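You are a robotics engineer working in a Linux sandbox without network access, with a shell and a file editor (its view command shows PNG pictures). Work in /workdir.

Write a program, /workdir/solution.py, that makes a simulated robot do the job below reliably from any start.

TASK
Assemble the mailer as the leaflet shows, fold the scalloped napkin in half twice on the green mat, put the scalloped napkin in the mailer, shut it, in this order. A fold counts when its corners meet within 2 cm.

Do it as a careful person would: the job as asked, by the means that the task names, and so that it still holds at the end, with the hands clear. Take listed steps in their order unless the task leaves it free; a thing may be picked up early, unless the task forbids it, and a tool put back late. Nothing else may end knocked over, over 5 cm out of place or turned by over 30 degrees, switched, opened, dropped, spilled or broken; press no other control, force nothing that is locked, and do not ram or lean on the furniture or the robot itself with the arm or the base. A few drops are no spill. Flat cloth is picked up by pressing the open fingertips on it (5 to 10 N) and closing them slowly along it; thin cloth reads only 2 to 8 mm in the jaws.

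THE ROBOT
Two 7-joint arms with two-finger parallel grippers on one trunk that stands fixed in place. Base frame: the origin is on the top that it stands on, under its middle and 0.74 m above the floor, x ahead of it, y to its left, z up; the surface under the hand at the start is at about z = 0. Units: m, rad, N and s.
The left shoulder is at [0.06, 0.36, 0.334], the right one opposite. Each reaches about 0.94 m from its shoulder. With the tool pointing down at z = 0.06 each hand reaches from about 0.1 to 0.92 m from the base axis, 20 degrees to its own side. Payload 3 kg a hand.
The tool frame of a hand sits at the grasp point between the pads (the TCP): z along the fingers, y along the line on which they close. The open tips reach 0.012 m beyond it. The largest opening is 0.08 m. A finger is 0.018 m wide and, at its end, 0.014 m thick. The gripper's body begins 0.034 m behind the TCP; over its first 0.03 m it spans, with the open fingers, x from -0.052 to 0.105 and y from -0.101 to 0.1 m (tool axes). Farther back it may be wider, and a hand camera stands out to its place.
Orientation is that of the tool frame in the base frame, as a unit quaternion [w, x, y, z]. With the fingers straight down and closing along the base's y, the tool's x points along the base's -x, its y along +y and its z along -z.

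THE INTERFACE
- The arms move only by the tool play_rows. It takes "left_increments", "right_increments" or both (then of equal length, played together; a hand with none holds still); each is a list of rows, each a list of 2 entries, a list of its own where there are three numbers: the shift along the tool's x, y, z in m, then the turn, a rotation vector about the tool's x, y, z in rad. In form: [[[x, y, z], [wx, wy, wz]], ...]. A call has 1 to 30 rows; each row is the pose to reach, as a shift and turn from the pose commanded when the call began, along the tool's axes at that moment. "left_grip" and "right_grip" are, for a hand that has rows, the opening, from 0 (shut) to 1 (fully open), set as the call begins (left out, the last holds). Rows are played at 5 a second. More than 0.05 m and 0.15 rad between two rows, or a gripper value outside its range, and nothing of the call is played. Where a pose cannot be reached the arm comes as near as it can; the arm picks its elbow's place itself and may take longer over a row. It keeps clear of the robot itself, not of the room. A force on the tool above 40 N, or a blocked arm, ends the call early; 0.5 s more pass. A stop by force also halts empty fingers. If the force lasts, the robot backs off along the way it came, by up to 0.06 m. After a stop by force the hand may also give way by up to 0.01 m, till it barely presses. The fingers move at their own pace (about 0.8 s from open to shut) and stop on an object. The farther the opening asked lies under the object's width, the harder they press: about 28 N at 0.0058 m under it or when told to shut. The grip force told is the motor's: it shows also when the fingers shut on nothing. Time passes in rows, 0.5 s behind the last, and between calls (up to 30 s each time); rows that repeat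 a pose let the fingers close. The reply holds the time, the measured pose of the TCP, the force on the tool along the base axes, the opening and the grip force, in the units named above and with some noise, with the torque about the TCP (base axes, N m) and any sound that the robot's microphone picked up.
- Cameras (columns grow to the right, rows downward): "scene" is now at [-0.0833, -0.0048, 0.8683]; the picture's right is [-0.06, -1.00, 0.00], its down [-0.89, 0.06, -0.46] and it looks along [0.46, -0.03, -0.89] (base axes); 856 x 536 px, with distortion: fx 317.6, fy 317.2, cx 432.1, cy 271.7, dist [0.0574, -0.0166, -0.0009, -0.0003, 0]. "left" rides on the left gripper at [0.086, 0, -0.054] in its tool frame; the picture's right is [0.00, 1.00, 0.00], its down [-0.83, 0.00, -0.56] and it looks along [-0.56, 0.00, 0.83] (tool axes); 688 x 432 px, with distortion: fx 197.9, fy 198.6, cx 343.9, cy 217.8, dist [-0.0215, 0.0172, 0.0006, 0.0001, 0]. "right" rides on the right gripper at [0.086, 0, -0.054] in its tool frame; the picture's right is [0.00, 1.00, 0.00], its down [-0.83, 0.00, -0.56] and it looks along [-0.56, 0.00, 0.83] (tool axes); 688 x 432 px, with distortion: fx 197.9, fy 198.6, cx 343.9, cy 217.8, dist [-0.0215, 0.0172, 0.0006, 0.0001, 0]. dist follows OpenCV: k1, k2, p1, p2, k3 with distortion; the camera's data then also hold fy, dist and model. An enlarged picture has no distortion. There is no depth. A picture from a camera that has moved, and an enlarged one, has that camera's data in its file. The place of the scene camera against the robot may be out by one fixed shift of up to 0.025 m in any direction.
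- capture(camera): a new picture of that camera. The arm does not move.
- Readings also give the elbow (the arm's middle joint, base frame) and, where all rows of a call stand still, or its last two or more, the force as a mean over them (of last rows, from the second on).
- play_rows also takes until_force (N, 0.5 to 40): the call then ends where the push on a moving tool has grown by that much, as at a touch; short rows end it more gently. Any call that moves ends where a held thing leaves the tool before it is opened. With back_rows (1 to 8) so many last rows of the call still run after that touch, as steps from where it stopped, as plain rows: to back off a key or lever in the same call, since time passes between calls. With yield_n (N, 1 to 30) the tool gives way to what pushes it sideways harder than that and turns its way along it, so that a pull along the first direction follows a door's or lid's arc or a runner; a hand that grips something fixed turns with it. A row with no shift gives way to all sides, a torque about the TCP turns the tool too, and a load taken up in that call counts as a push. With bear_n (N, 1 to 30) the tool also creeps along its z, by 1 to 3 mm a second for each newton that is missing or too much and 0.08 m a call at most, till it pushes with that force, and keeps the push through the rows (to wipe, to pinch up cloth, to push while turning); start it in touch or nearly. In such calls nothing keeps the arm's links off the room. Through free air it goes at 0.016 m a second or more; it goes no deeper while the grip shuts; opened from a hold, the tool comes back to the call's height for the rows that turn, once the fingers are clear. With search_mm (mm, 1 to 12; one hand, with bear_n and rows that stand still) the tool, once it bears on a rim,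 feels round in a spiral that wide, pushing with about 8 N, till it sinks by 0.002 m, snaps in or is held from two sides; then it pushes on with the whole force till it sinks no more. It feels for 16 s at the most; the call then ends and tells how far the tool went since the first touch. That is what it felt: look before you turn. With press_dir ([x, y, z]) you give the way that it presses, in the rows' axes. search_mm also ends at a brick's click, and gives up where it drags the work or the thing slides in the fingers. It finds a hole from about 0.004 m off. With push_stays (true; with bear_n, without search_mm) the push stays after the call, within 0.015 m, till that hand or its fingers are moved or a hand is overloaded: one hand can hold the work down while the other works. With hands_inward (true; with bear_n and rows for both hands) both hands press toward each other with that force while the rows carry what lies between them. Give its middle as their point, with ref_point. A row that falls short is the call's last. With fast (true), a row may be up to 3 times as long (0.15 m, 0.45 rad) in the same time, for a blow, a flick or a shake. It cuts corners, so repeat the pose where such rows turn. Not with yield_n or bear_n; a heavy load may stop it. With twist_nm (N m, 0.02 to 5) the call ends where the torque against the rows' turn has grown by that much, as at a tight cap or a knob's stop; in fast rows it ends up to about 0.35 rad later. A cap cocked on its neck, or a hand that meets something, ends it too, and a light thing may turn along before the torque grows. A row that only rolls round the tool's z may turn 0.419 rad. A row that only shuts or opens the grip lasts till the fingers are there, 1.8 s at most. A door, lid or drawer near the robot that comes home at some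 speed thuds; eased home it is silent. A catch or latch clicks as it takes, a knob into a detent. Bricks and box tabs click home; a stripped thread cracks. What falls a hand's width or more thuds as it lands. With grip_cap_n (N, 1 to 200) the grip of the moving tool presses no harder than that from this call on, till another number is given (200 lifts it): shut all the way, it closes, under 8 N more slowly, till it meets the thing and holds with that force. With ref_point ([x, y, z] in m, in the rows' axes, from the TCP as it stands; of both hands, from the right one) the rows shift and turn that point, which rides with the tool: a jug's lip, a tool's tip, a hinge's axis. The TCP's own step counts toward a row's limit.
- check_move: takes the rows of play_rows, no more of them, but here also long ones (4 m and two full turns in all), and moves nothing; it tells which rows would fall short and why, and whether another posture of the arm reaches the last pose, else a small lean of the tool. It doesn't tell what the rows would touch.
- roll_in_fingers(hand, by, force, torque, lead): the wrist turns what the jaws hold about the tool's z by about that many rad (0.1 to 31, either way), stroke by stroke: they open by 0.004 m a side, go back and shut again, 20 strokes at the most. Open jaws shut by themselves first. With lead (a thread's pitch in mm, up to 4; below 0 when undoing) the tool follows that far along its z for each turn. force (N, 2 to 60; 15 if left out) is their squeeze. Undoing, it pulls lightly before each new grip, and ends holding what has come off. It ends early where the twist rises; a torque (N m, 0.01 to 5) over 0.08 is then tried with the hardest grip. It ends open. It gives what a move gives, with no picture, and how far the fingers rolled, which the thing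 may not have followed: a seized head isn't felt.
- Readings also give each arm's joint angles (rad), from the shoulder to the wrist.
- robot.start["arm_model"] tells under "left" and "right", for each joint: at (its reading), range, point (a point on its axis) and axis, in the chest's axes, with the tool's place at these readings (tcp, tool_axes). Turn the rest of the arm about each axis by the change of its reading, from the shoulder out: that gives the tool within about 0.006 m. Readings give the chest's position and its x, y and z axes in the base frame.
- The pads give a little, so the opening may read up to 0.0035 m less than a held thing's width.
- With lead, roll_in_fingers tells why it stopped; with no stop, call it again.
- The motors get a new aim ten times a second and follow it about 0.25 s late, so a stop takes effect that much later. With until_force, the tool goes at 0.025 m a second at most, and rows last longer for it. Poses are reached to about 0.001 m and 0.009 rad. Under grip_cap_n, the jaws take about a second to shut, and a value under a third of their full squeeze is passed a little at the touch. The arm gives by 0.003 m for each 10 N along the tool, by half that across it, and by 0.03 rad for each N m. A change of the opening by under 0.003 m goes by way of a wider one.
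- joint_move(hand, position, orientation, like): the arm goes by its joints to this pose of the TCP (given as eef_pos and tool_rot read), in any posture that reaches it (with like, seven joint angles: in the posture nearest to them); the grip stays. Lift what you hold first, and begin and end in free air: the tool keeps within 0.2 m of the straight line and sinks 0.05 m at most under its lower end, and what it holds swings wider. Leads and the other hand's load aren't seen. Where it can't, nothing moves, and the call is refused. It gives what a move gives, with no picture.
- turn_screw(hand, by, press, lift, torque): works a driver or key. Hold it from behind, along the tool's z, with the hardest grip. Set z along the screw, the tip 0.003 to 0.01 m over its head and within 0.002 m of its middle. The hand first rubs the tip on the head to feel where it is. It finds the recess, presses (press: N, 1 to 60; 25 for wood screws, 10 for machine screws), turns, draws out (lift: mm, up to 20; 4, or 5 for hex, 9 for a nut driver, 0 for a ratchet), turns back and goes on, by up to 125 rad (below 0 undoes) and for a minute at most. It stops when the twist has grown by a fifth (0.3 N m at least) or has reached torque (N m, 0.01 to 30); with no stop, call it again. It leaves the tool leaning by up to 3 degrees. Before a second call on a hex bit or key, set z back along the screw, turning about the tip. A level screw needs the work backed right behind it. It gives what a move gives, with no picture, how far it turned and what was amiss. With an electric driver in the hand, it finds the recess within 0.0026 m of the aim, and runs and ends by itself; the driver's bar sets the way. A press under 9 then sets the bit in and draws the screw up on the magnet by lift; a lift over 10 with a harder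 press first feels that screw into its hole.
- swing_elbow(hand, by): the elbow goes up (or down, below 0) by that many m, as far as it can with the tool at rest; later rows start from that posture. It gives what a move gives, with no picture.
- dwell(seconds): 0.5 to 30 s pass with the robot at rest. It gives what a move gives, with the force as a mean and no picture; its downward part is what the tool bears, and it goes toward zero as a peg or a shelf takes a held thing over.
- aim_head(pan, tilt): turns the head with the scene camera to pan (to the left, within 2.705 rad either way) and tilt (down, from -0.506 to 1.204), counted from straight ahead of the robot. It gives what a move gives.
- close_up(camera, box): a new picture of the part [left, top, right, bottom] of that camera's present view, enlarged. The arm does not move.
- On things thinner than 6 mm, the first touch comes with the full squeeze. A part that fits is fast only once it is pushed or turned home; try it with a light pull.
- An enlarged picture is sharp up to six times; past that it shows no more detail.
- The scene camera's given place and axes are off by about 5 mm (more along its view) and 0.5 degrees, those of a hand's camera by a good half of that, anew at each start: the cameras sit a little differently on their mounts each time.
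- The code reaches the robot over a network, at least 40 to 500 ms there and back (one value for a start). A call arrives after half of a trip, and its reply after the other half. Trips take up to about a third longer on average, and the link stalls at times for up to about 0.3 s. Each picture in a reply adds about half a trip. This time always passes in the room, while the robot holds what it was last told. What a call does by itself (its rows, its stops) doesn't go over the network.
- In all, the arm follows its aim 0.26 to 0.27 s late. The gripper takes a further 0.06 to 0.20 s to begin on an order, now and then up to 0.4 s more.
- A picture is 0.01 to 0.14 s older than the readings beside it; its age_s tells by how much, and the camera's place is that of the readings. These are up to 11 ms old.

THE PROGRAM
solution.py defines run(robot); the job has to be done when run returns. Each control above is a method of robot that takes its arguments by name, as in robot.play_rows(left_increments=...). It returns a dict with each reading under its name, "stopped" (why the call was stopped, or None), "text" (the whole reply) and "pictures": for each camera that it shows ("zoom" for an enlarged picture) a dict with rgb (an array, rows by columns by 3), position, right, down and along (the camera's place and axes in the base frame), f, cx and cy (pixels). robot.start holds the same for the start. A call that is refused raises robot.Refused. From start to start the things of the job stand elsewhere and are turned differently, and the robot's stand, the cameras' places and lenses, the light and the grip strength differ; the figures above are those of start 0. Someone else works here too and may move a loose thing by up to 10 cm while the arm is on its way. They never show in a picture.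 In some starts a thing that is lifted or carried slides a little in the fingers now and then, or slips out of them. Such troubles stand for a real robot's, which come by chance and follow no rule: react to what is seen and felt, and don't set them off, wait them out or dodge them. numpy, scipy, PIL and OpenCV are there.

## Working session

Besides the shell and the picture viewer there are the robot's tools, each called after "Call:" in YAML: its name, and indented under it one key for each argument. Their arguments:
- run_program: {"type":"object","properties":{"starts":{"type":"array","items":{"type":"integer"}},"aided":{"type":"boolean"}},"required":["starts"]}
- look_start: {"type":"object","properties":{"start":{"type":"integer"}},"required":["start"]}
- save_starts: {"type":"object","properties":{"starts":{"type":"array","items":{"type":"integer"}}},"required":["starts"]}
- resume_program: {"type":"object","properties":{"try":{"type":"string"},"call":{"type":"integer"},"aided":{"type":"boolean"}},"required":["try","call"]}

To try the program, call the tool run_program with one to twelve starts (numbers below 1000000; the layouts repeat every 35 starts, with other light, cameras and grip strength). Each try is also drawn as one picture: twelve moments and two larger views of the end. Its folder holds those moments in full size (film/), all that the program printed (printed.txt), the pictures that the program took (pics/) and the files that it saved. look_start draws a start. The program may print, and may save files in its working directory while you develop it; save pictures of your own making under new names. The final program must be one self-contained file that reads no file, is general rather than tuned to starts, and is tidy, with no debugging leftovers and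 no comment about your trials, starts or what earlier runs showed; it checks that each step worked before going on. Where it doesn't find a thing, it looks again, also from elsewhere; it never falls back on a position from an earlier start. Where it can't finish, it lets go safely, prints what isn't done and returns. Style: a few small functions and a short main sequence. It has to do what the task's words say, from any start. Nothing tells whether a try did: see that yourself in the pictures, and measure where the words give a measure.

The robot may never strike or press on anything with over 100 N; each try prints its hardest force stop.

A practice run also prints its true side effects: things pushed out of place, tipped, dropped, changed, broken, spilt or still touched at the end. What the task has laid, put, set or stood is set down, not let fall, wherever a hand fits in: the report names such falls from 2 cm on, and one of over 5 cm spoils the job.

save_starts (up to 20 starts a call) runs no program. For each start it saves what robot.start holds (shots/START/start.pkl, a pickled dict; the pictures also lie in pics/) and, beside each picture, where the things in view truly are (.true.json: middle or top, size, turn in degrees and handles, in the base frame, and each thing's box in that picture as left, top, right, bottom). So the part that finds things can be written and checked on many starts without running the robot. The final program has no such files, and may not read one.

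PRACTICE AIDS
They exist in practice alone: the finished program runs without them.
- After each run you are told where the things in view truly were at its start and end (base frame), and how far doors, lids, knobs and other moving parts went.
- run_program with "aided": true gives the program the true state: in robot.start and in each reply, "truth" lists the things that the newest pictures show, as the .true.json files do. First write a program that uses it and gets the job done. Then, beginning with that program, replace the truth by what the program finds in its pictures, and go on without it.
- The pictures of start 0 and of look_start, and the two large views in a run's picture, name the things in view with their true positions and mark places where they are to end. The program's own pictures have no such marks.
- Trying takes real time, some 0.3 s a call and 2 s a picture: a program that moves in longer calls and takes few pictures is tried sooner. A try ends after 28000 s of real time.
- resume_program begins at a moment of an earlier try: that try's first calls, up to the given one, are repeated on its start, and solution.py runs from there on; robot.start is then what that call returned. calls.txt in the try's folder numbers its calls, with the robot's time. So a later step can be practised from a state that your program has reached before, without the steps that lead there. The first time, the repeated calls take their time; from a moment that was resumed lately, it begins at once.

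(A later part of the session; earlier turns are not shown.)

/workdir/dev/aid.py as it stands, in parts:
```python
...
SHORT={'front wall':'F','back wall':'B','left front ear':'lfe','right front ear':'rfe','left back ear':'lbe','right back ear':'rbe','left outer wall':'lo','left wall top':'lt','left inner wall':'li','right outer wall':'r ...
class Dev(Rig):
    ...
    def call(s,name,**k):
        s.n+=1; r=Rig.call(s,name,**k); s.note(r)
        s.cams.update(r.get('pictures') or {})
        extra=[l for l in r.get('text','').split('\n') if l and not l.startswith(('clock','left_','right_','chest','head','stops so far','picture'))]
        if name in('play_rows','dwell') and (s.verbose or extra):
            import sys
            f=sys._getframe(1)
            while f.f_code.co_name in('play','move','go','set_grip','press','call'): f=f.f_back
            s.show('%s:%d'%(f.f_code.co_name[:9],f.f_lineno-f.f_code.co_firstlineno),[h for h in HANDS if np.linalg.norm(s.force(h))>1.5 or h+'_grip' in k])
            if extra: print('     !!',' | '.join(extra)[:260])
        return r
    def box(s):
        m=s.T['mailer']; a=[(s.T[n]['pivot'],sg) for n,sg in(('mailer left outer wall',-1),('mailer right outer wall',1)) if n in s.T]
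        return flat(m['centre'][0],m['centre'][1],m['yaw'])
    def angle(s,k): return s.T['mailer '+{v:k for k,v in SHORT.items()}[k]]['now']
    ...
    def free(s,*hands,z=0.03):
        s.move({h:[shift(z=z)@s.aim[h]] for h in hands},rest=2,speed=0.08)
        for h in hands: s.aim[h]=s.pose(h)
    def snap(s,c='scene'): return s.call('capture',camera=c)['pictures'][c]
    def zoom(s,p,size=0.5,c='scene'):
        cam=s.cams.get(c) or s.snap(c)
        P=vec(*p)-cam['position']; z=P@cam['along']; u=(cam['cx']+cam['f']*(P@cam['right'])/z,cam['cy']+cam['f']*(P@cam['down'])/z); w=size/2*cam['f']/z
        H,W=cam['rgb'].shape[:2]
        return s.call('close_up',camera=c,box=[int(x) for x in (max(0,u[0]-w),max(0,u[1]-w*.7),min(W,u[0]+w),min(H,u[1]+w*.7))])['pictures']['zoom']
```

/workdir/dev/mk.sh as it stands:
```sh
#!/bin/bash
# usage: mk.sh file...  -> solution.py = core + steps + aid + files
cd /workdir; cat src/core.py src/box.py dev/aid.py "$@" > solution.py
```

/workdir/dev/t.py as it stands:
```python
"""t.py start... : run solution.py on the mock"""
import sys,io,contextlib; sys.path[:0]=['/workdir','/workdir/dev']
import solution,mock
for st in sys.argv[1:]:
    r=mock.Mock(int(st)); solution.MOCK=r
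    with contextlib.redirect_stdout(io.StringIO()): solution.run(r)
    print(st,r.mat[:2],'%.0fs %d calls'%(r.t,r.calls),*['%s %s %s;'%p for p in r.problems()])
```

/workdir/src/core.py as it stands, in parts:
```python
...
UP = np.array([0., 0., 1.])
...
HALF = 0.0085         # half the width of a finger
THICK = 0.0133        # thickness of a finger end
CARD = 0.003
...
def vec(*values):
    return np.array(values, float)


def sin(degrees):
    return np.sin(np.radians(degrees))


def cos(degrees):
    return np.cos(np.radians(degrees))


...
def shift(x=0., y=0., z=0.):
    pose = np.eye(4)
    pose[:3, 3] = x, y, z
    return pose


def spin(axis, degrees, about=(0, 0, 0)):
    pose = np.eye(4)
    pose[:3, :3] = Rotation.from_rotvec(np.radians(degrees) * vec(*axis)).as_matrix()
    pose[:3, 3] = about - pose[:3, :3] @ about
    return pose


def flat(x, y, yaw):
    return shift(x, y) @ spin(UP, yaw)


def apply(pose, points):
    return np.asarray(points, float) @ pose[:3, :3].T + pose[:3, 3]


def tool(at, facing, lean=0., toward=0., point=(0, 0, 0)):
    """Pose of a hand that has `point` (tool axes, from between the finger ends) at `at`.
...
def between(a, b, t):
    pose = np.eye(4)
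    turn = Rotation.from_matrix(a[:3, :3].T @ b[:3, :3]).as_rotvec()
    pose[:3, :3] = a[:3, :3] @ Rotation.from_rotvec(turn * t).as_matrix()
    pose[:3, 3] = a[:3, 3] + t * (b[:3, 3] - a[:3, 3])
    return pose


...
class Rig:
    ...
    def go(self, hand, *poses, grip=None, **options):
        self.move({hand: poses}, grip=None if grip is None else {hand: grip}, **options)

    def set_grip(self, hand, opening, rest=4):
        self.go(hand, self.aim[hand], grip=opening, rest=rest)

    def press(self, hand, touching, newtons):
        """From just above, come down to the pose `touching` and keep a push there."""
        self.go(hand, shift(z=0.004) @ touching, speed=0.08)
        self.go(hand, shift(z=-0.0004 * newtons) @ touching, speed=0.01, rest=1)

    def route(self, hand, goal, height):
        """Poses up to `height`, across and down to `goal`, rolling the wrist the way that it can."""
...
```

View /workdir/runs/029_start12/film.png

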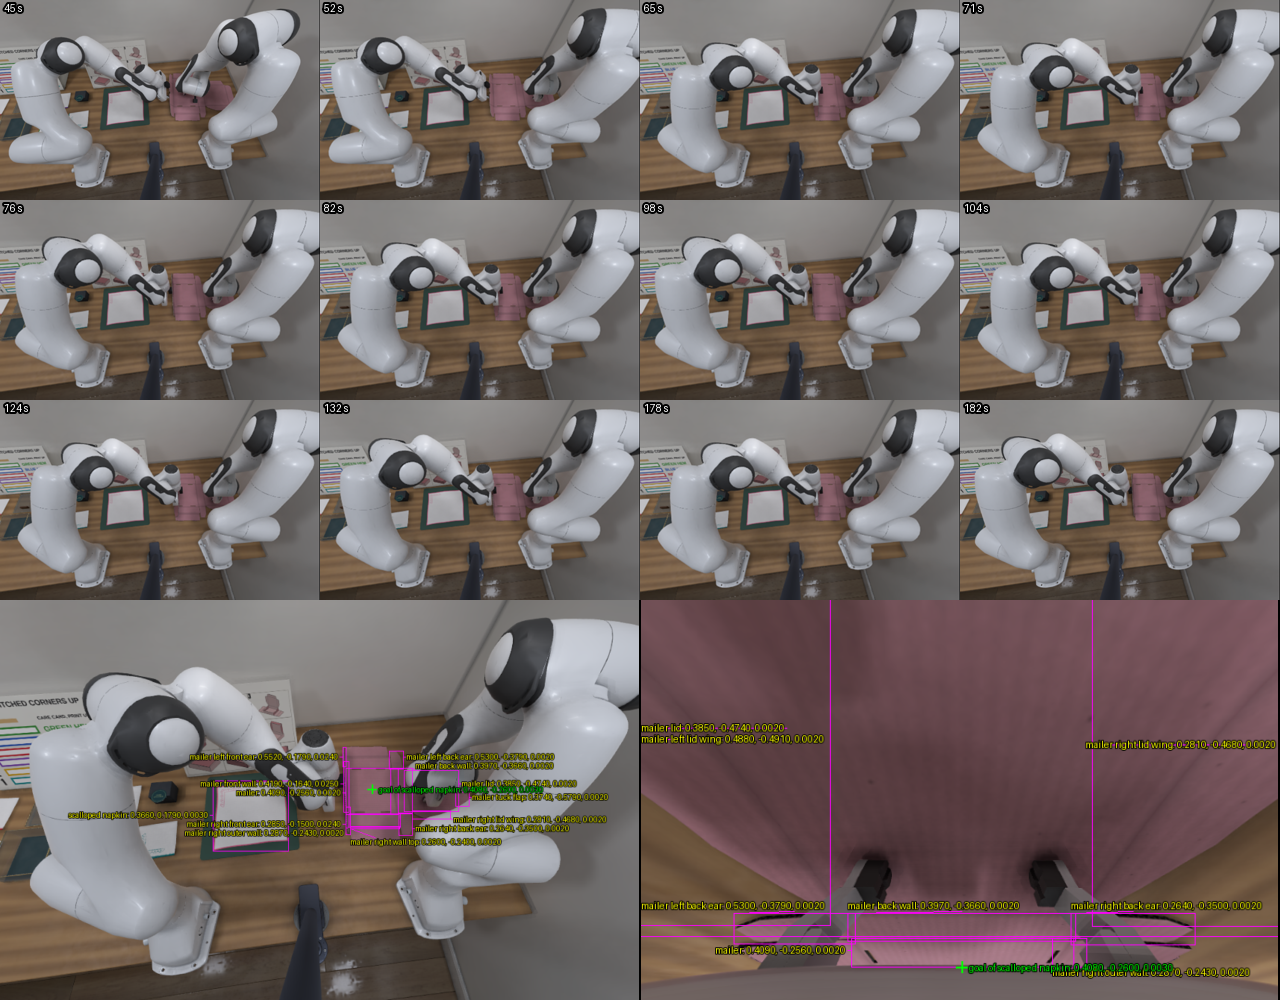

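```bash
cd /workdir; cat > src/box.py <<'EOF'


# ---------------------------------------------------------------- the mailer
# Mailer frame: origin on the table under the middle of the base, x to its right, y to its lid.

WALL_Y = 0.0865       # front and back creases
WALL = 0.0475         # height of the front wall
LID_REACH = 0.2575    # from the back crease to the edge of the tuck


def both_halves(half):
    return half + [(-x, y) for x, y in half[::-1]]


def card_panels():
    """Panel name: parent, a point of its crease, the way it runs from there, flat outline."""
    panels = {
        'base': (None, (0, 0), (1, 0), both_halves([(.098, -.0865), (.098, .0865)])),
        'front': ('base', (0, -.0865), (0, -1), both_halves([(.095, -.0865), (.095, -.134), (.0105, -.134),
                                                            (.0074, -.1266), (.001, -.1235)])[::-1]),
        'back': ('base', (0, .0865), (0, 1), both_halves([(.095, .0865), (.095, .1346)])),
        'lid': ('back', (0, .1346), (0, 1), both_halves([(.087, .1346), (.087, .3043)])),
        'tuck': ('lid', (0, .3043), (0, 1), both_halves([(.082, .3043), (.082, .322), (.079, .333),
                                                        (.071, .341), (.06, .344)]))}
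    ear = [(.095, .0885), (.173, .0895), (.177, .094), (.177, .116), (.152, .128), (.095, .132)]
    sided = {
        'front ear': ('front', .095, [(x, -y) for x, y in ear]),
        'back ear': ('back', .095, ear),
        'outer': ('base', .098, [(.098, -.0865), (.1463, -.0865), (.1463, .0865), (.098, .0865)]),
        'top': ('outer', .1463, [(.1463, -.083), (.153, -.083), (.153, .083), (.1463, .083)]),
        'inner': ('top', .153, [(.153, -.083), (.1985, -.0805), (.1985, -.062), (.2015, -.06), (.2015, -.032),
                                (.1985, -.03), (.1985, .03), (.2015, .032), (.2015, .06), (.1985, .062),
                                (.1985, .0805), (.153, .083)]),
        'wing': ('lid', .087, [(.087, .137), (.095, .141), (.107, .158), (.119, .185), (.1255, .208),
                               (.1255, .283), (.087, .296)])}
    for side in (1, -1):
        for name, (parent, crease, outline) in sided.items():
            panels[name, side] = (parent if parent in panels else (parent, side), (side * crease, 0), (side, 0),
                                  [(side * x, y) for x, y in outline])
    return panels


PANELS = card_panels()


def panel_poses(box, folds):
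    """Where each panel has been taken from its flat place, with the creases at the angles `folds`."""
    poses = {None: box}
    for name, (parent, crease, way, _) in PANELS.items():
        poses[name] = poses[parent] @ spin((way[1], -way[0], 0), folds.get(name, 0), (*crease, CARD / 2))
    return poses


def travel(rig, hand, goal, height=0.09, grip=None):
    rig.go(hand, *rig.route(hand, goal, height), grip=grip)


def hold_down(rig, hand, touching, newtons=14, height=0.09):
    travel(rig, hand, shift(z=0.015) @ touching, height, grip=0.08)
    rig.press(hand, touching, newtons)


def let_up(rig, hand, height=0.07):
    rig.go(hand, shift(z=0.008) @ rig.aim[hand], speed=0.03)
    rig.go(hand, shift(z=height) @ rig.aim[hand])


def edge_pose(first, second, lean=0., overlap=0.):
    """Open fingers at a flap's edge (frame: y into the flap); each is given as (advance, height)."""
    (y1, z1), (y2, z2) = first, second
    span = np.radians(0.08 + THICK)
    return (shift(0, (y1 + y2) / 2, (z1 + z2) / 2 + 0.07 * abs(z1 - z2))
            @ spin(UP, (y1 - y2) / span * np.radians(1) * np.degrees(1))
            @ spin((0, -1, 0), (z1 - z2) / span * np.radians(1) * np.degrees(1))
            @ tool((0, 0, 0), -90, lean, -90, (-HALF, 0, -overlap)))


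def walk_edge_up(rig, hand, edge, load=0.0035):
    """Get the edge of a flat flap onto the faces of the fingers; returns the edge frame as felt.

    One finger lifts the edge by friction, the other stays on the table and takes it over.
    """
    start = shift(z=-0.0002) @ edge @ edge_pose((-0.004, 0), (-0.008, 0))
    travel(rig, hand, shift(z=0.02) @ start, grip=0.08)
    rig.go(hand, start, speed=0.025, rest=1)
    inward = edge[:3, 1]
    rig.go(hand, start, rest=8, bear_n=4, press_dir=(start[:3, :3].T @ inward).tolist())
    edge = edge @ shift(y=(rig.aim[hand] - start)[:3, 3] @ inward - 0.004)
    high = 0.015
    for steps in ([((load - 0.0005, 0), (-0.004, 0))],
                  [((load, high), (-0.004, 0))],
                  [((load, high), (0, 0)), ((load, high), (load, 0)), ((load - 0.002, high), (load + 0.0007, 0)),
                   ((-0.002, high), (load + 0.0007, 0))],
                  [((-0.002, 0), (load + 0.0007, 0)), ((load, 0), (load, 0))]):
        rig.go(hand, *[edge @ edge_pose(*step) for step in steps], speed=0.01, rate=0.2, rest=2)
    return edge


def lean_back(rig, hand, edge, lean, load=0.0035, high=0.015):
    rig.go(hand, *[edge @ edge_pose((load, high), (load, high), b, (high - 2 * HALF * sin(b)) / cos(b))
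                   for b in np.linspace(0, lean, 5)[1:]], rest=2)


def raise_front_wall(rig, box):
    hold_down(rig, 'right', box @ tool((0, 0.04, CARD + 0.0533 * sin(5.5)), 180, 5.5, 90), 22)
    edge = walk_edge_up(rig, 'left', box @ flat(0, -WALL_Y - WALL, 0))
    lean_back(rig, 'left', edge, 32)
    arc = [(WALL * (1 - cos(t)) + 0.0035, 0.012 + WALL * sin(t)) for t in (10, 18, 26, 35, 50, 70, 90)]
    rig.go('left', *[edge @ edge_pose(p, p, 35, 0.007) for p in arc], speed=0.02, rate=0.3, rest=2)
    rig.go('left', box @ shift(y=-0.045) @ np.linalg.inv(box) @ rig.aim['left'], speed=0.04)
    let_up(rig, 'right')


def crease_front_wall(rig, box, angle=138):
    def pusher(y, z):
        return box @ tool((0.03, y, z), -90, 10, -90, (-HALF, 0, 0))

    def on_wall(t, r):
        return pusher(-WALL_Y - r * cos(t) - 0.0015 * sin(t), 0.0015 + r * sin(t) - 0.0015 * cos(t))
    hold_down(rig, 'right', box @ tool((0, 0.19, CARD), 90))
    rig.go('left', pusher(-0.14, 0.05), pusher(-0.135, 0.02), grip=0, speed=0.08)
    rig.go('left', *[on_wall(t, 0.046 - t * 0.00008) for t in np.linspace(42, angle, 17)], speed=0.03, rest=2)
    rig.call('dwell', seconds=4)
    rig.go('left', *[on_wall(t, 0.04) for t in np.linspace(angle, 60, 6)], pusher(-0.14, 0.04), speed=0.05)
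    let_up(rig, 'right')


def raise_back_wall(rig, box, angle=155):
    def on_tuck(chord):
        r = LID_REACH - np.interp(chord, (5, 20, 60), (0.004, 0.01, 0.02))
        lean = np.interp(chord, (15, 45, 90, 150), (20, 32, 20, 0))
        return box @ tool((0, WALL_Y + r * cos(chord), r * sin(chord)), 90, lean, 90, (-HALF, 0, 0))

    def arc(start, end):
        return [on_tuck(t) for t in np.linspace(start, end, int(abs(end - start) / 6) + 2)]
    hold_down(rig, 'left', box @ tool((0, 0.035, CARD), -90))
    edge = walk_edge_up(rig, 'right', box @ flat(0, WALL_Y + LID_REACH, 180), 0.0025)
    lean_back(rig, 'right', edge, 20, 0.0025)
    rig.go('right', *arc(4, 20), speed=0.04)
    rig.go('right', *arc(20, 60), speed=0.1)
    rig.go('right', *arc(60, 14), speed=0.12)
    let_up(rig, 'left')
    hold_down(rig, 'left', box @ tool((0.189, -0.01, CARD), 0))
    rig.go('right', *arc(14, angle), speed=0.12, rest=1)
    rig.call('dwell', seconds=4)
    rig.go('right', *arc(angle, 65), speed=0.12, rest=1)
    let_up(rig, 'left')


def front_wall_grip(box, folds, x=-0.05):
    wall = panel_poses(box, folds)['front']
    return wall @ tool((x, -WALL_Y - 0.014, CARD / 2), 180, 90, -90)


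def take_front_wall(rig, box, folds, x=-0.05):
    grip = front_wall_grip(box, folds, x)
    travel(rig, 'left', grip @ shift(z=-0.05), grip=0.04)
    rig.go('left', grip, speed=0.08)
    rig.set_grip('left', 0, rest=6)


def release(rig, hand, opening=0.035, back=0.055):
    rig.set_grip(hand, opening)
    rig.go(hand, rig.aim[hand] @ shift(z=-back), speed=0.1)


def slide_box(rig, hand, box, target):
    held = np.linalg.inv(box) @ rig.aim[hand]
    rig.go(hand, *[between(box, target, t) @ held for t in np.linspace(0, 1, 9)[1:]], speed=0.08, rate=0.5, rest=1)
    return target
EOF
python3 - <<'EOF'
import re
s=open('/workdir/src/box.py').read()
s=s.replace("span = np.radians(0.08 + THICK)","span = 0.08 + THICK").replace("(y1 - y2) / span * np.radians(1) * np.degrees(1)","np.degrees((y1 - y2) / span)").replace("(z1 - z2) / span * np.radians(1) * np.degrees(1)","np.degrees((z1 - z2) / span)")
open('/workdir/src/box.py','w').write(s)
EOF
cat >> dev/aid.py <<'EOF'
    def folds(s):
        K={'F':'front','B':'back','lid':'lid','tk':'tuck'}
        for a,sg in(('l',-1),('r',1)): K.update({a+'fe':('front ear',sg),a+'be':('back ear',sg),a+'o':('outer',sg),a+'t':('top',sg),a+'i':('inner',sg),a+'w':('wing',sg)})
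        return {v:s.angle(k) for k,v in K.items()}
    def mat(s): return vec(*s.T['green mat']['top'][:2])
EOF
cat > dev/f1.py <<'EOF'
def run(robot):
    r=Dev(robot); mat=r.mat()
    r.free('left','right',z=0.06)
    box=r.box(); P1=flat(mat[0]-0.02,mat[1]-0.32,178)
    r.go('right',shift(z=0.1)@r.aim['right'])
    take_front_wall(r,box,r.folds(),0.04)
    box=slide_box(r,'left',box,P1); release(r,'left')
    box=r.box() if not globals().get('MOCK') else box
    raise_back_wall(r,box)
    r.zoom(box[:3,3]+UP*0.05,0.6)
EOF
bash dev/mk.sh dev/f1.py; python3 dev/t.py 12
```

```text
Traceback (most recent call last):
  File "/workdir/dev/t.py", line 6, in <module>
    with contextlib.redirect_stdout(io.StringIO()): solution.run(r)
                                                    ~~~~~~~~~~~~^^^
  File "/workdir/solution.py", line 397, in run
    take_front_wall(r,box,r.folds(),0.04)
                          ~~~~~~~^^
  File "/workdir/solution.py", line 390, in folds
    return {v:s.angle(k) for k,v in K.items()}
              ~~~~~~~^^^
  File "/workdir/solution.py", line 369, in angle
    def angle(s,k): return s.T['mailer '+{v:k for k,v in SHORT.items()}[k]]['now']
                           ~~~^^^^^^^^^^^^^^^^^^^^^^^^^^^^^^^^^^^^^^^^^^^^^
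KeyError: 'mailer lid'
```

```bash
cd /workdir; python3 - <<'EOF'
s=open('dev/aid.py').read()
s=s.replace("return s.T['mailer '+{v:k for k,v in SHORT.items()}[k]]['now']","return s.T.get('mailer '+{v:k for k,v in SHORT.items()}[k],{'now':0})['now']")
s=s.replace("    def box(s):\n","    def box(s,mock=None):\n        if mock is not None and globals().get('MOCK'): return mock\n")
s=s.replace("    def folds(s):\n","    def folds(s,mock=None):\n        if mock is not None and globals().get('MOCK'): return mock\n")
s+='''    def model(s,box,folds,skip=()):
        "mock only: report how near the hands come to the card"
        M=globals().get('MOCK')
        if not M: return
        P={}
        for n,T in panel_poses(box,folds).items():
            if n is None or n in skip: continue
            o=np.array(PANELS[n][3]); c=o.mean(0); e=np.concatenate([a+(b-a)*np.linspace(0,1,8)[:,None] for a,b in zip(o,np.roll(o,1,0))])
            e=np.concatenate([c+(e-c)*k for k in(1,.7,.4)]); p=apply(T,np.c_[e,np.full(len(e),.0015)]); p=p[p[:,2]>0.052]
            if len(p): P[n]=p
        def extra(m,w,h,b):
            for n,p in P.items(): m.log(w,h[0]+' card %s'%(n,),(np.linalg.norm(b[:,None,:3]-p[None],axis=2)-b[:,None,3]).min()+0.012)
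        M.extra=extra
'''
open('dev/aid.py','w').write(s)
EOF
cat > dev/f1.py <<'EOF'
def run(robot):
    r=Dev(robot); mat=r.mat()
    r.free('left','right',z=0.06)
    box=r.box(); P1=flat(mat[0]-0.02,mat[1]-0.32,178)
    r.go('right',shift(z=0.1)@r.aim['right'])
    take_front_wall(r,box,r.folds({'front':75}),0.04)
    box=slide_box(r,'left',box,P1); release(r,'left')
    box=r.box(box)
    raise_back_wall(r,box)
    r.zoom(box[:3,3]+UP*0.05,0.6)
EOF
bash dev/mk.sh dev/f1.py; python3 dev/t.py 12 0 1 22
```

```text
12 [0.37 0.18] 91s 32 calls lean_back:1 r rightwall 0.018; raise_back_wall:11 r rightwall 0.02; raise_back_wall:16 r pole -0.002; raise_back_wall:16 arms -0.044; raise_back_wall:18 r pole -0.003; raise_back_wall:18 arms -0.045;
0 [0.37 0.08] 94s 33 calls travel:1 l leaflet -0.026; travel:1 arms -0.003; hold_down:2 l pole 0.02; hold_down:2 arms 0.001; lean_back:1 r rightwall 0.018; raise_back_wall:11 r rightwall 0.02; let_up:1 arms 0.002; let_up:2 arms -0.004; raise_back_wall:16 arms 0.002; raise_back_wall:18 arms 0.001;
1 [0.37 0.03] 94s 33 calls travel:1 l pole 0.01; travel:1 arms -0.022; hold_down:2 l pole 0.008; hold_down:2 arms -0.016; lean_back:1 r rightwall 0.018; raise_back_wall:11 r rightwall 0.02; let_up:1 l pole 0.012; let_up:1 arms -0.016; let_up:2 arms -0.022; raise_back_wall:16 arms -0.012; raise_back_wall:18 arms -0.012;
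22 [0.37 0.28] 91s 32 calls travel:1 l reach -1.108; travel:1 l pole -0.067; travel:1 l joint6 0.02; travel:1 l joint5 0.02; hold_down:2 l reach -0.921; hold_down:2 l joint6 0.02; hold_down:2 l pole -0.057; travel:1 r reach -0.008; travel:1 r joint4 0.02; travel:1 r rightwall -0.06; walk_edge_up:7 r rightwall -0.119; walk_edge_up:9 r rightwall -0.153; walk_edge_up:17 r rightwall -0.162; lean_back:1 r rightwall -0.188; raise_back_wall:11 r rightwall -0.187; raise_back_wall:12 r joint4 0.046; raise_back_wall:12 r rightwall -0.206; raise_back_wall:13 r joint4 0.046; raise_back_wall:13 r rightwall -0.206; let_up:1 l reach -0.896; let_up:1 l joint6 0.02; let_up:1 l pole -0.053; let_up:2 l reach -1.036; let_up:2 l joint6 0.02; let_up:2 l pole -0.06; travel:1 l joint2 0.02; hold_down:2 l joint2 0.02; raise_back_wall:16 r joint4 0.046; raise_back_wall:16 r rightwall -0.208; raise_back_wall:16 arms -0.092; raise_back_wall:18 r rightwall -0.209; raise_back_wall:18 arms -0.091; let_up:1 l joint2 0.02; let_up:2 l joint2 0.02;
```

```bash
cd /workdir; python3 - <<'EOF'
s=open('src/box.py').read()
s=s.replace("""        r = LID_REACH - np.interp(chord, (5, 20, 60), (0.004, 0.01, 0.02))
        lean = np.interp(chord, (15, 45, 90, 150), (20, 32, 20, 0))
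""","""        r = LID_REACH - np.interp(chord, (5, 20, 60, 90, 125, 155), (0.004, 0.01, 0.02, 0.02, 0.11, 0.15))
        lean = np.interp(chord, (15, 45, 90, 155), (20, 32, 35, 0))
""")
open('src/box.py','w').write(s)
EOF
sed -i 's/mat\[0\]-0.02,mat\[1\]-0.32,178/mat[0]+0.03,mat[1]-0.33,172/' dev/f1.py
bash dev/mk.sh dev/f1.py; python3 dev/t.py 12 0
```

```text
12 [0.37 0.18] 89s 32 calls lean_back:1 r rightwall 0.012; raise_back_wall:11 r rightwall 0.014; raise_back_wall:16 arms 0.004; raise_back_wall:18 arms 0.003;
0 [0.37 0.08] 91s 33 calls travel:1 l leaflet -0.026; lean_back:1 r rightwall 0.012; raise_back_wall:11 r rightwall 0.014; raise_back_wall:16 arms -0.01; raise_back_wall:18 arms -0.01;
```

Call:
resume_program:
  try: "029_start12"
  call: 26
  aided: true

```text
start 12: the program crashed; ended at 63 s after 4 calls; force stops 1, the hardest at 40 N; side effects: none; picture: runs/030_start12/film.png
truly, at the start (base frame, m): mailer middle [0.408, -0.252, 0.002], turned 174.0 degrees; scalloped napkin middle [0.366, 0.179, 0.003], its own corners [[0.237, 0.301, 0.004], [0.243, 0.056, 0.004], [0.49, 0.061, 0.004], [0.484, 0.305, 0.004]], 100% lying open; green mat top [0.37, 0.18, 0.003], turned -90.0 degrees; mailer inside top [0.408, -0.256, 0.003], turned 174.0 degrees; mailer leaflet middle [0.639, 0.206, 0.133], turned -88.0 degrees; mailer left outer wall middle [0.53, -0.265, 0.002], turned to 0.0 degrees (shut 90.0, open 0.0); mailer back wall middle [0.396, -0.362, 0.002], turned to -0.0 degrees (shut 90.0, open 0.0); mailer left wall top middle [0.557, -0.269, 0.002], turned to 0.0 degrees (shut 90.0, open 0.0); mailer front wall middle [0.421, -0.142, 0.002], turned to 0.0 degrees (shut 90.0, open 0.0); mailer left back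 ear middle [0.529, -0.375, 0.002], turned to 0.0 degrees (shut 90.0, open 0.0); mailer left inner wall middle [0.584, -0.271, 0.002], turned to 0.0 degrees (shut 90.0, open 0.0); mailer left front ear middle [0.553, -0.158, 0.002], turned to -0.0 degrees (shut 90.0, open 0.0); mailer right outer wall middle [0.287, -0.238, 0.002], turned to 0.0 degrees (shut 90.0, open 0.0); mailer right wall top middle [0.259, -0.235, 0.002], turned to 0.0 degrees (shut 90.0, open 0.0); mailer right back ear middle [0.263, -0.346, 0.002], turned to 0.0 degrees (shut 90.0, open 0.0); mailer right front ear middle [0.287, -0.128, 0.002], turned to -0.0 degrees (shut 90.0, open 0.0)
truly, at the end (base frame, m): mailer middle [0.409, -0.255, 0.002], turned 174.0 degrees; scalloped napkin middle [0.366, 0.179, 0.003], its own corners [[0.237, 0.301, 0.004], [0.243, 0.056, 0.004], [0.49, 0.061, 0.004], [0.484, 0.305, 0.004]], 100% lying open; green mat top [0.37, 0.18, 0.003], turned -90.0 degrees; mailer inside top [0.408, -0.259, 0.003], turned 174.0 degrees; mailer front wall middle [0.42, -0.153, 0.019], turned to 47.9 degrees (shut 90.0, open 0.0); mailer right front ear middle [0.287, -0.139, 0.018], turned to -0.0 degrees (shut 90.0, open 0.0); mailer right outer wall middle [0.287, -0.242, 0.002], turned to 0.5 degrees (shut 90.0, open 0.0); mailer right wall top middle [0.26, -0.239, 0.002], turned to -0.0 degrees (shut 90.0, open 0.0); mailer left front ear middle [0.553, -0.169, 0.018], turned to -0.0 degrees (shut 90.0, open 0.0); mailer lid middle [0.384, -0.473, 0.002], turned to -0.0 degrees (shut 90.0, open 0.0); mailer right inner wall middle [0.233, -0.236, 0.002], turned to -0.0 degrees (shut 90.0, open 0.0); mailer back wall middle [0.396, -0.365, 0.002], turned to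 0.0 degrees (shut 90.0, open 0.0); mailer left outer wall middle [0.53, -0.269, 0.002], turned to 0.4 degrees (shut 90.0, open 0.0); mailer left lid wing middle [0.488, -0.49, 0.002], turned to 0.0 degrees (shut 90.0, open 0.0); mailer right lid wing middle [0.28, -0.467, 0.002], turned to 0.0 degrees (shut 90.0, open 0.0); mailer left wall top middle [0.558, -0.272, 0.002], turned to -0.0 degrees (shut 90.0, open 0.0)
truly, parts that move: mailer left outer wall turns from 90 (shut) to 0 (open) degrees: 0 at the start, 0 to 0.5 on the way, 0.4 at the end; mailer back wall turns from 90 (shut) to 0 (open) degrees: -0 at the start, -0 to -0 on the way, 0 at the end; mailer left wall top turns from 90 (shut) to 0 (open) degrees: 0 at the start, 0 to 0 on the way, -0 at the end; mailer front wall turns from 90 (shut) to 0 (open) degrees: 0 at the start, 0 to 47.9 on the way, 47.9 at the end; mailer left back ear turns from 90 (shut) to 0 (open) degrees: 0 at the start, 0 to 0 on the way, 0 at the end; mailer left inner wall turns from 90 (shut) to 0 (open) degrees: 0 at the start, 0 to 0 on the way, -0 at the end; mailer left front ear turns from 90 (shut) to 0 (open) degrees: -0 at the start, -0 to -0 on the way, -0 at the end; mailer right outer wall turns from 90 (shut) to 0 (open) degrees: 0 at the start, 0 to 0.5 on the way, 0.5 at the end
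#1 56s free:1 M=(409,-255,2,174,0) F=48
     !! left joints allow a turn about the tool's z of: [3.491, -4.014] | right joints allow a turn about the tool's z of: [3.84, -1.92]
#2 57s run:4
     !! right joints allow a turn about the tool's z of: [4.538, -2.618]
#3 62s travel:1 L[0,0,-1] w40
     !! left joints allow a turn about the tool's z of: [3.665, -6.283]
#4 63s take_fron:3
     !! left joints allow a turn about the tool's z of: [2.443, -6.283] | stopped in row 4 (left hand): the force on the tool passed its limit at 40 N (the readings are from after the stop); the commanded pose is now the measured one
Traceback (most recent call last):
  File "solution.py", line 412, in run
    take_front_wall(r,box,r.folds({'front':75}),0.04)
    ~~~~~~~~~~~~~~~^^^^^^^^^^^^^^^^^^^^^^^^^^^^^^^^^^
  File "solution.py", line 332, in take_front_wall
    rig.go('left', grip, speed=0.08)
    ~~~~~~^^^^^^^^^^^^^^^^^^^^^^^^^^
  File "solution.py", line 147, in go
    self.move({hand: poses}, grip=None if grip is None else {hand: grip}, **options)
    ~~~~~~~~~^^^^^^^^^^^^^^^^^^^^^^^^^^^^^^^^^^^^^^^^^^^^^^^^^^^^^^^^^^^^^^^^^^^^^^^
  File "solution.py", line 128, in move
    self.play({hand: poses[first:first + 30] for hand, poses in rows.items()}, grip or {}, options)
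    ~~~~~~~~~^^^^^^^^^^^^^^^^^^^^^^^^^^^^^^^^^^^^^^^^^^^^^^^^^^^^^^^^^^^^^^^^^^^^^^^^^^^^^^^^^^^^^^
  File "solution.py", line 142, in play
    raise Failed('a move was stopped: %s' % stopped)
<run_path>.Failed: a move was stopped: stopped in row 4 (left hand): the force on the tool passed its limit at 40 N (the readings are from after the stop); the commanded pose is now the measured one
```

```bash
cd /workdir; tail -4 runs/029_start12/calls.txt | cut -c1-150; sed -i "s/'stops so far','picture'))\]/'stops so far','picture','left joints','right joints'))]/" dev/aid.py; bash dev/mk.sh dev/f1.py
```

```text
46 135.8 s play_rows
47 166.7 s dwell
48 177.6 s dwell
49 181.3 s play_rows
```

Call:
resume_program:
  try: "029_start12"
  call: 33
  aided: true

```text
start 12: the program crashed; ended at 111 s after 16 calls; force stops 1, the hardest at 40 N; side effects: post box is still touched; picture: runs/031_start12/film.png
truly, at the start (base frame, m): mailer middle [0.408, -0.252, 0.002], turned 174.0 degrees; scalloped napkin middle [0.366, 0.179, 0.003], its own corners [[0.237, 0.301, 0.004], [0.243, 0.056, 0.004], [0.49, 0.061, 0.004], [0.484, 0.305, 0.004]], 100% lying open; green mat top [0.37, 0.18, 0.003], turned -90.0 degrees; mailer inside top [0.408, -0.256, 0.003], turned 174.0 degrees; mailer leaflet middle [0.639, 0.206, 0.133], turned -88.0 degrees; mailer left outer wall middle [0.53, -0.265, 0.002], turned to 0.0 degrees (shut 90.0, open 0.0); mailer back wall middle [0.396, -0.362, 0.002], turned to -0.0 degrees (shut 90.0, open 0.0); mailer left wall top middle [0.557, -0.269, 0.002], turned to 0.0 degrees (shut 90.0, open 0.0); mailer front wall middle [0.421, -0.142, 0.002], turned to 0.0 degrees (shut 90.0, open 0.0); mailer left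 back ear middle [0.529, -0.375, 0.002], turned to 0.0 degrees (shut 90.0, open 0.0); mailer left inner wall middle [0.584, -0.271, 0.002], turned to 0.0 degrees (shut 90.0, open 0.0); mailer left front ear middle [0.553, -0.158, 0.002], turned to -0.0 degrees (shut 90.0, open 0.0); mailer right outer wall middle [0.287, -0.238, 0.002], turned to 0.0 degrees (shut 90.0, open 0.0); mailer right wall top middle [0.259, -0.235, 0.002], turned to 0.0 degrees (shut 90.0, open 0.0); mailer right back ear middle [0.263, -0.346, 0.002], turned to 0.0 degrees (shut 90.0, open 0.0); mailer right front ear middle [0.287, -0.128, 0.002], turned to -0.0 degrees (shut 90.0, open 0.0)
truly, at the end (base frame, m): mailer middle [0.402, -0.149, 0.002], turned 172.0 degrees; scalloped napkin middle [0.366, 0.179, 0.003], its own corners [[0.237, 0.301, 0.004], [0.243, 0.056, 0.004], [0.49, 0.061, 0.004], [0.484, 0.305, 0.004]], 100% lying open; green mat top [0.37, 0.18, 0.003], turned -90.0 degrees; mailer inside top [0.402, -0.153, 0.003], turned 172.0 degrees; mailer tuck flap middle [0.359, -0.471, 0.002], turned to -0.0 degrees (shut 90.0, open 0.0); mailer back wall middle [0.387, -0.259, 0.002], turned to -0.0 degrees (shut 90.0, open 0.0); mailer left outer wall middle [0.523, -0.166, 0.002], turned to 0.3 degrees (shut 90.0, open 0.0); mailer right outer wall middle [0.281, -0.133, 0.002], turned to 0.4 degrees (shut 90.0, open 0.0); mailer front wall middle [0.414, -0.057, 0.024], turned to 74.7 degrees (shut 90.0, open 0.0); mailer lid middle [0.373, -0.367, 0.002], turned to 0.0 degrees (shut 90.0, open 0.0); mailer left back ear middle [0.52, -0.276, 0.002], turned to 0.0 degrees (shut 90.0, open 0.0); mailer right back ear middle [0.255, -0.24, 0.002], turned to 0.1 degrees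 (shut 90.0, open 0.0); mailer right wall top middle [0.254, -0.129, 0.002], turned to -0.0 degrees (shut 90.0, open 0.0); mailer right lid wing middle [0.269, -0.358, 0.002], turned to 0.1 degrees (shut 90.0, open 0.0); mailer left lid wing middle [0.476, -0.386, 0.002], turned to 0.1 degrees (shut 90.0, open 0.0); mailer left inner wall middle [0.577, -0.173, 0.002], turned to -0.0 degrees (shut 90.0, open 0.0)
truly, parts that move: mailer left outer wall turns from 90 (shut) to 0 (open) degrees: 0 at the start, 0 to 0.5 on the way, 0.3 at the end; mailer back wall turns from 90 (shut) to 0 (open) degrees: -0 at the start, -0 to -0 on the way, -0 at the end; mailer left wall top turns from 90 (shut) to 0 (open) degrees: 0 at the start, 0 to 0 on the way, -0 at the end; mailer front wall turns from 90 (shut) to 0 (open) degrees: 0 at the start, 0 to 128.8 on the way, 74.7 at the end; mailer left back ear turns from 90 (shut) to 0 (open) degrees: 0 at the start, 0 to 0 on the way, 0 at the end; mailer left inner wall turns from 90 (shut) to 0 (open) degrees: 0 at the start, 0 to 0 on the way, -0 at the end; mailer left front ear turns from 90 (shut) to 0 (open) degrees: -0 at the start, -0.1 to -0 on the way, -0.1 at the end; mailer right outer wall turns from 90 (shut) to 0 (open) degrees: 0 at the start, 0 to 0.5 on the way, 0.4 at the end
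#1 76s free:1 M=(409,-256,2,174,0) F=75
#2 78s run:4
#3 82s travel:1 L[0,0,0] w40
#4 84s take_fron:3
#5 86s take_fron:4 M=(409,-257,2,174,0) L[0,-1,-1] w3
#6 89s slide_box:2 M=(402,-151,2,172,0)
#7 91s release:1 L[-1,0,1] w35
#8 93s release:2
#9 97s travel:1 L[0,-1,1] w80
#10 98s hold_down:2
#11 101s hold_down:2 L[-2,3,11] w80
#12 103s travel:1 L[-1,3,12] w80 R[0,0,0] w80
#13 105s walk_edge:7 L[-1,3,11] w80
#14 108s walk_edge:9 L[-2,4,11] w80 R[-1,-4,1] w80
#15 109s walk_edge:17 L[-2,4,12] w80 R[0,-6,1] w80
#16 111s walk_edge:17 M=(402,-149,2,172,0) L[0,0,2] w80
     !! stopped in row 4 (left hand): the force on the tool passed its limit at 40 N (the readings are from after the stop); the commanded pose is now the measured one
Traceback (most recent call last):
  File "solution.py", line 415, in run
    raise_back_wall(r,box)
    ~~~~~~~~~~~~~~~^^^^^^^
  File "solution.py", line 311, in raise_back_wall
    edge = walk_edge_up(rig, 'right', box @ flat(0, WALL_Y + LID_REACH, 180), 0.0025)
  File "solution.py", line 269, in walk_edge_up
    rig.go(hand, *[edge @ edge_pose(*step) for step in steps], speed=0.01, rate=0.2, rest=2)
    ~~~~~~^^^^^^^^^^^^^^^^^^^^^^^^^^^^^^^^^^^^^^^^^^^^^^^^^^^^^^^^^^^^^^^^^^^^^^^^^^^^^^^^^^
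  File "solution.py", line 147, in go
    self.move({hand: poses}, grip=None if grip is None else {hand: grip}, **options)
    ~~~~~~~~~^^^^^^^^^^^^^^^^^^^^^^^^^^^^^^^^^^^^^^^^^^^^^^^^^^^^^^^^^^^^^^^^^^^^^^^
  File "solution.py", line 128, in move
    self.play({hand: poses[first:first + 30] for hand, poses in rows.items()}, grip or {}, options)
    ~~~~~~~~~^^^^^^^^^^^^^^^^^^^^^^^^^^^^^^^^^^^^^^^^^^^^^^^^^^^^^^^^^^^^^^^^^^^^^^^^^^^^^^^^^^^^^^
  File "solution.py", line 142, in play
    raise Failed('a move was stopped: %s' % stopped)
<run_path>.Failed: a move was stopped: stopped in row 4 (left hand): the force on the tool passed its limit at 40 N (the readings are from after the stop); the commanded pose is now the measured one
```

```bash
cd /workdir; python3 - <<'EOF'
s=open('src/core.py').read()
s=s.replace("-0.0004 * newtons","-0.0005 * newtons")
open('src/core.py','w').write(s)
s=open('src/box.py').read()
s=s.replace("5.5, 90), 22)","5.5, 90), 18)").replace("tool((0, 0.035, CARD), -90))","tool((0, 0.035, CARD), -90), 19)").replace("180), 0.0025)","180), 0.0012)").replace("20, 0.0025)","20, 0.0012)").replace("newtons=14","newtons=12")
open('src/box.py','w').write(s)
EOF
cat > dev/f2.py <<'EOF'
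def run(robot):
    r=Dev(robot); box=r.box(); r.zoom(box[:3,3],0.8); box=r.box()
    raise_back_wall(r,box)
    r.zoom(box[:3,3]+UP*0.05,0.6)
EOF
bash dev/mk.sh dev/f2.py; cat runs/031_start12/calls.txt | tail -10
```

```text
40 91.4 s play_rows
41 93.1 s play_rows
42 97.2 s play_rows
43 98.5 s play_rows
44 100.6 s play_rows
45 103.0 s play_rows
46 104.9 s play_rows
47 107.6 s play_rows
48 109.2 s play_rows
49 110.7 s play_rows
```

Call:
resume_program:
  try: "031_start12"
  call: 41
  aided: true

```text
start 12: the program crashed; ended at 121 s after 13 calls; force stops 0; side effects: post box flap is still touched; picture: runs/032_start12/film.png
truly, at the start (base frame, m): mailer middle [0.408, -0.252, 0.002], turned 174.0 degrees; scalloped napkin middle [0.366, 0.179, 0.003], its own corners [[0.237, 0.301, 0.004], [0.243, 0.056, 0.004], [0.49, 0.061, 0.004], [0.484, 0.305, 0.004]], 100% lying open; green mat top [0.37, 0.18, 0.003], turned -90.0 degrees; mailer inside top [0.408, -0.256, 0.003], turned 174.0 degrees; mailer leaflet middle [0.639, 0.206, 0.133], turned -88.0 degrees; mailer left outer wall middle [0.53, -0.265, 0.002], turned to 0.0 degrees (shut 90.0, open 0.0); mailer back wall middle [0.396, -0.362, 0.002], turned to -0.0 degrees (shut 90.0, open 0.0); mailer left wall top middle [0.557, -0.269, 0.002], turned to 0.0 degrees (shut 90.0, open 0.0); mailer front wall middle [0.421, -0.142, 0.002], turned to 0.0 degrees (shut 90.0, open 0.0); mailer left back ear middle [0.529, -0.375, 0.002], turned to 0.0 degrees (shut 90.0, open 0.0); mailer left inner wall middle [0.584, -0.271, 0.002], turned to 0.0 degrees (shut 90.0, open 0.0); mailer left front ear middle [0.553, -0.158, 0.002], turned to -0.0 degrees (shut 90.0, open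 0.0); mailer right outer wall middle [0.287, -0.238, 0.002], turned to 0.0 degrees (shut 90.0, open 0.0); mailer right wall top middle [0.259, -0.235, 0.002], turned to 0.0 degrees (shut 90.0, open 0.0); mailer right back ear middle [0.263, -0.346, 0.002], turned to 0.0 degrees (shut 90.0, open 0.0); mailer right front ear middle [0.287, -0.128, 0.002], turned to -0.0 degrees (shut 90.0, open 0.0)
truly, at the end (base frame, m): mailer middle [0.403, -0.147, 0.002], turned 173.0 degrees; scalloped napkin middle [0.366, 0.179, 0.003], its own corners [[0.237, 0.301, 0.004], [0.243, 0.056, 0.004], [0.49, 0.061, 0.004], [0.484, 0.305, 0.004]], 100% lying open; green mat top [0.37, 0.18, 0.003], turned -90.0 degrees; mailer inside top [0.402, -0.151, 0.003], turned 173.0 degrees; mailer tuck flap middle [0.361, -0.469, 0.016], turned to 0.6 degrees (shut 90.0, open 0.0); mailer back wall middle [0.389, -0.257, 0.002], turned to 1.8 degrees (shut 90.0, open 0.0); mailer left outer wall middle [0.524, -0.163, 0.002], turned to 0.3 degrees (shut 90.0, open 0.0); mailer right outer wall middle [0.281, -0.132, 0.002], turned to 0.4 degrees (shut 90.0, open 0.0); mailer front wall middle [0.415, -0.055, 0.024], turned to 74.7 degrees (shut 90.0, open 0.0); mailer lid middle [0.375, -0.365, 0.009], turned to 2.1 degrees (shut 90.0, open 0.0); mailer left back ear middle [0.522, -0.273, 0.002], turned to 0.0 degrees (shut 90.0, open 0.0); mailer right back ear middle [0.256, -0.239, 0.002], turned to 0.1 degrees (shut 90.0, open 0.0); mailer left wall top middle [0.551, -0.166, 0.002], turned to -0.0 degrees (shut 90.0, open 0.0); mailer right wall top middle [0.254, -0.128, 0.002], turned to -0.0 degrees (shut 90.0, open 0.0); mailer right lid wing middle [0.27, -0.357, 0.009],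 turned to 0.1 degrees (shut 90.0, open 0.0); mailer left lid wing middle [0.478, -0.383, 0.009], turned to 0.1 degrees (shut 90.0, open 0.0)
truly, parts that move: mailer left outer wall turns from 90 (shut) to 0 (open) degrees: 0 at the start, 0 to 0.4 on the way, 0.3 at the end; mailer back wall turns from 90 (shut) to 0 (open) degrees: -0 at the start, -0 to 2.2 on the way, 1.8 at the end; mailer left wall top turns from 90 (shut) to 0 (open) degrees: 0 at the start, 0 to 0 on the way, -0 at the end; mailer front wall turns from 90 (shut) to 0 (open) degrees: 0 at the start, 0 to 75 on the way, 74.7 at the end; mailer left back ear turns from 90 (shut) to 0 (open) degrees: 0 at the start, 0 to 0 on the way, 0 at the end; mailer left inner wall turns from 90 (shut) to 0 (open) degrees: 0 at the start, 0 to 0 on the way, -0 at the end; mailer left front ear turns from 90 (shut) to 0 (open) degrees: -0 at the start, -0.1 to -0 on the way, -0.1 at the end; mailer right outer wall turns from 90 (shut) to 0 (open) degrees: 0 at the start, 0 to 0.4 on the way, 0.4 at the end
#3 99s travel:1 M=(402,-151,2,172,0) F=75 L[0,0,-1] w80
#4 100s hold_down:2
#5 102s hold_down:2 L[-3,6,21] w80
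#6 105s travel:1 L[-4,6,21] w80 R[0,0,1] w80
#7 107s walk_edge:7 L[-3,6,21] w80
#8 110s walk_edge:9 M=(402,-152,2,172,0) L[-3,5,21] w80 R[0,-4,0] w80
#9 111s walk_edge:17 L[-3,6,21] w80 R[-2,-7,3] w80
#10 113s walk_edge:17 B=2 lid=2 L[-4,6,21] w80 R[0,-5,0] w80
#11 116s walk_edge:17 M=(402,-151,2,172,0) L[-4,6,21] w80 R[-1,-7,2] w80
#12 118s walk_edge:17 M=(403,-151,2,172,0) L[-3,7,22] w80 R[-2,-8,0] w80
#13 120s lean_back:1 M=(403,-148,2,173,0)
     !! the right forearm leant on something, up to 94 N | hardest press of base, trunk or arm so far: 69 N | stopped in row 5 (right hand): the arm was blocked (forearm on something outside); the commanded pose is now the measured one
Traceback (most recent call last):
  File "solution.py", line 409, in run
    raise_back_wall(r,box)
    ~~~~~~~~~~~~~~~^^^^^^^
  File "solution.py", line 312, in raise_back_wall
    lean_back(rig, 'right', edge, 20, 0.0012)
    ~~~~~~~~~^^^^^^^^^^^^^^^^^^^^^^^^^^^^^^^^
  File "solution.py", line 274, in lean_back
    rig.go(hand, *[edge @ edge_pose((load, high), (load, high), b, (high - 2 * HALF * sin(b)) / cos(b))
    ~~~~~~^^^^^^^^^^^^^^^^^^^^^^^^^^^^^^^^^^^^^^^^^^^^^^^^^^^^^^^^^^^^^^^^^^^^^^^^^^^^^^^^^^^^^^^^^^^^^
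  File "solution.py", line 147, in go
    self.move({hand: poses}, grip=None if grip is None else {hand: grip}, **options)
    ~~~~~~~~~^^^^^^^^^^^^^^^^^^^^^^^^^^^^^^^^^^^^^^^^^^^^^^^^^^^^^^^^^^^^^^^^^^^^^^^
  File "solution.py", line 128, in move
    self.play({hand: poses[first:first + 30] for hand, poses in rows.items()}, grip or {}, options)
    ~~~~~~~~~^^^^^^^^^^^^^^^^^^^^^^^^^^^^^^^^^^^^^^^^^^^^^^^^^^^^^^^^^^^^^^^^^^^^^^^^^^^^^^^^^^^^^^
  File "solution.py", line 142, in play
    raise Failed('a move was stopped: %s' % stopped)
<run_path>.Failed: a move was stopped: stopped in row 5 (right hand): the arm was blocked (forearm on something outside); the commanded pose is now the measured one
```

```bash
cd /workdir; ls runs/032_start12/film; python3 - <<'EOF'
from PIL import Image
import glob
im=Image.open('runs/032_start12/film.png'); print(im.size)
f=sorted(glob.glob('runs/032_start12/film/*'))[-1]
im=Image.open(f); print(im.size); im.crop((430,100,856,400)).resize((1065,750),Image.LANCZOS).save('/tmp/a.png')
EOF
```

```text
00_71s.png
01_76s.png
02_82s.png
03_82s.png
04_89s.png
05_94s.png
06_100s.png
07_107s.png
08_113s.png
09_113s.png
10_120s.png
11_121s.png
(1280, 1000)
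(640, 400)
```

View /tmp/a.png

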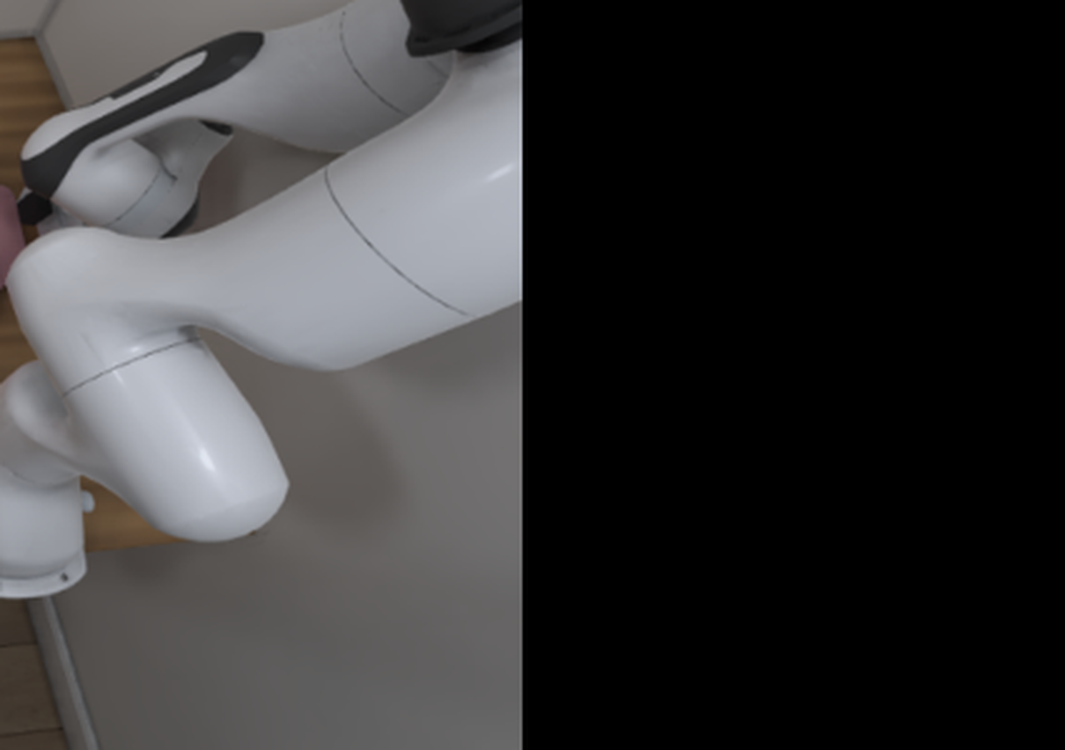

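```bash
cd /workdir; python3 - <<'EOF'
s=open('dev/aid.py').read()
s=s.replace("        s.cams.update(r.get('pictures') or {})\n","""        s.cams.update(r.get('pictures') or {})
        if 'left_elbow' in r and not globals().get('MOCK'):
            import json
            open('joints.jsonl','a').write(json.dumps({k:v for k,v in r.items() if k.startswith(('left_','right_','clock'))})+'\\n')
""")
open('dev/aid.py','w').write(s)
EOF
cat > dev/f3.py <<'EOF'
def run(robot):
    r=Dev(robot); print(robot.start['text'])
    r.snap('right'); r.call('aim_head',pan=-0.9,tilt=0.75); r.snap()
EOF
bash dev/mk.sh dev/f3.py; tail -2 runs/032_start12/calls.txt
```

```text
53 118.5 s play_rows
54 120.5 s play_rows
```

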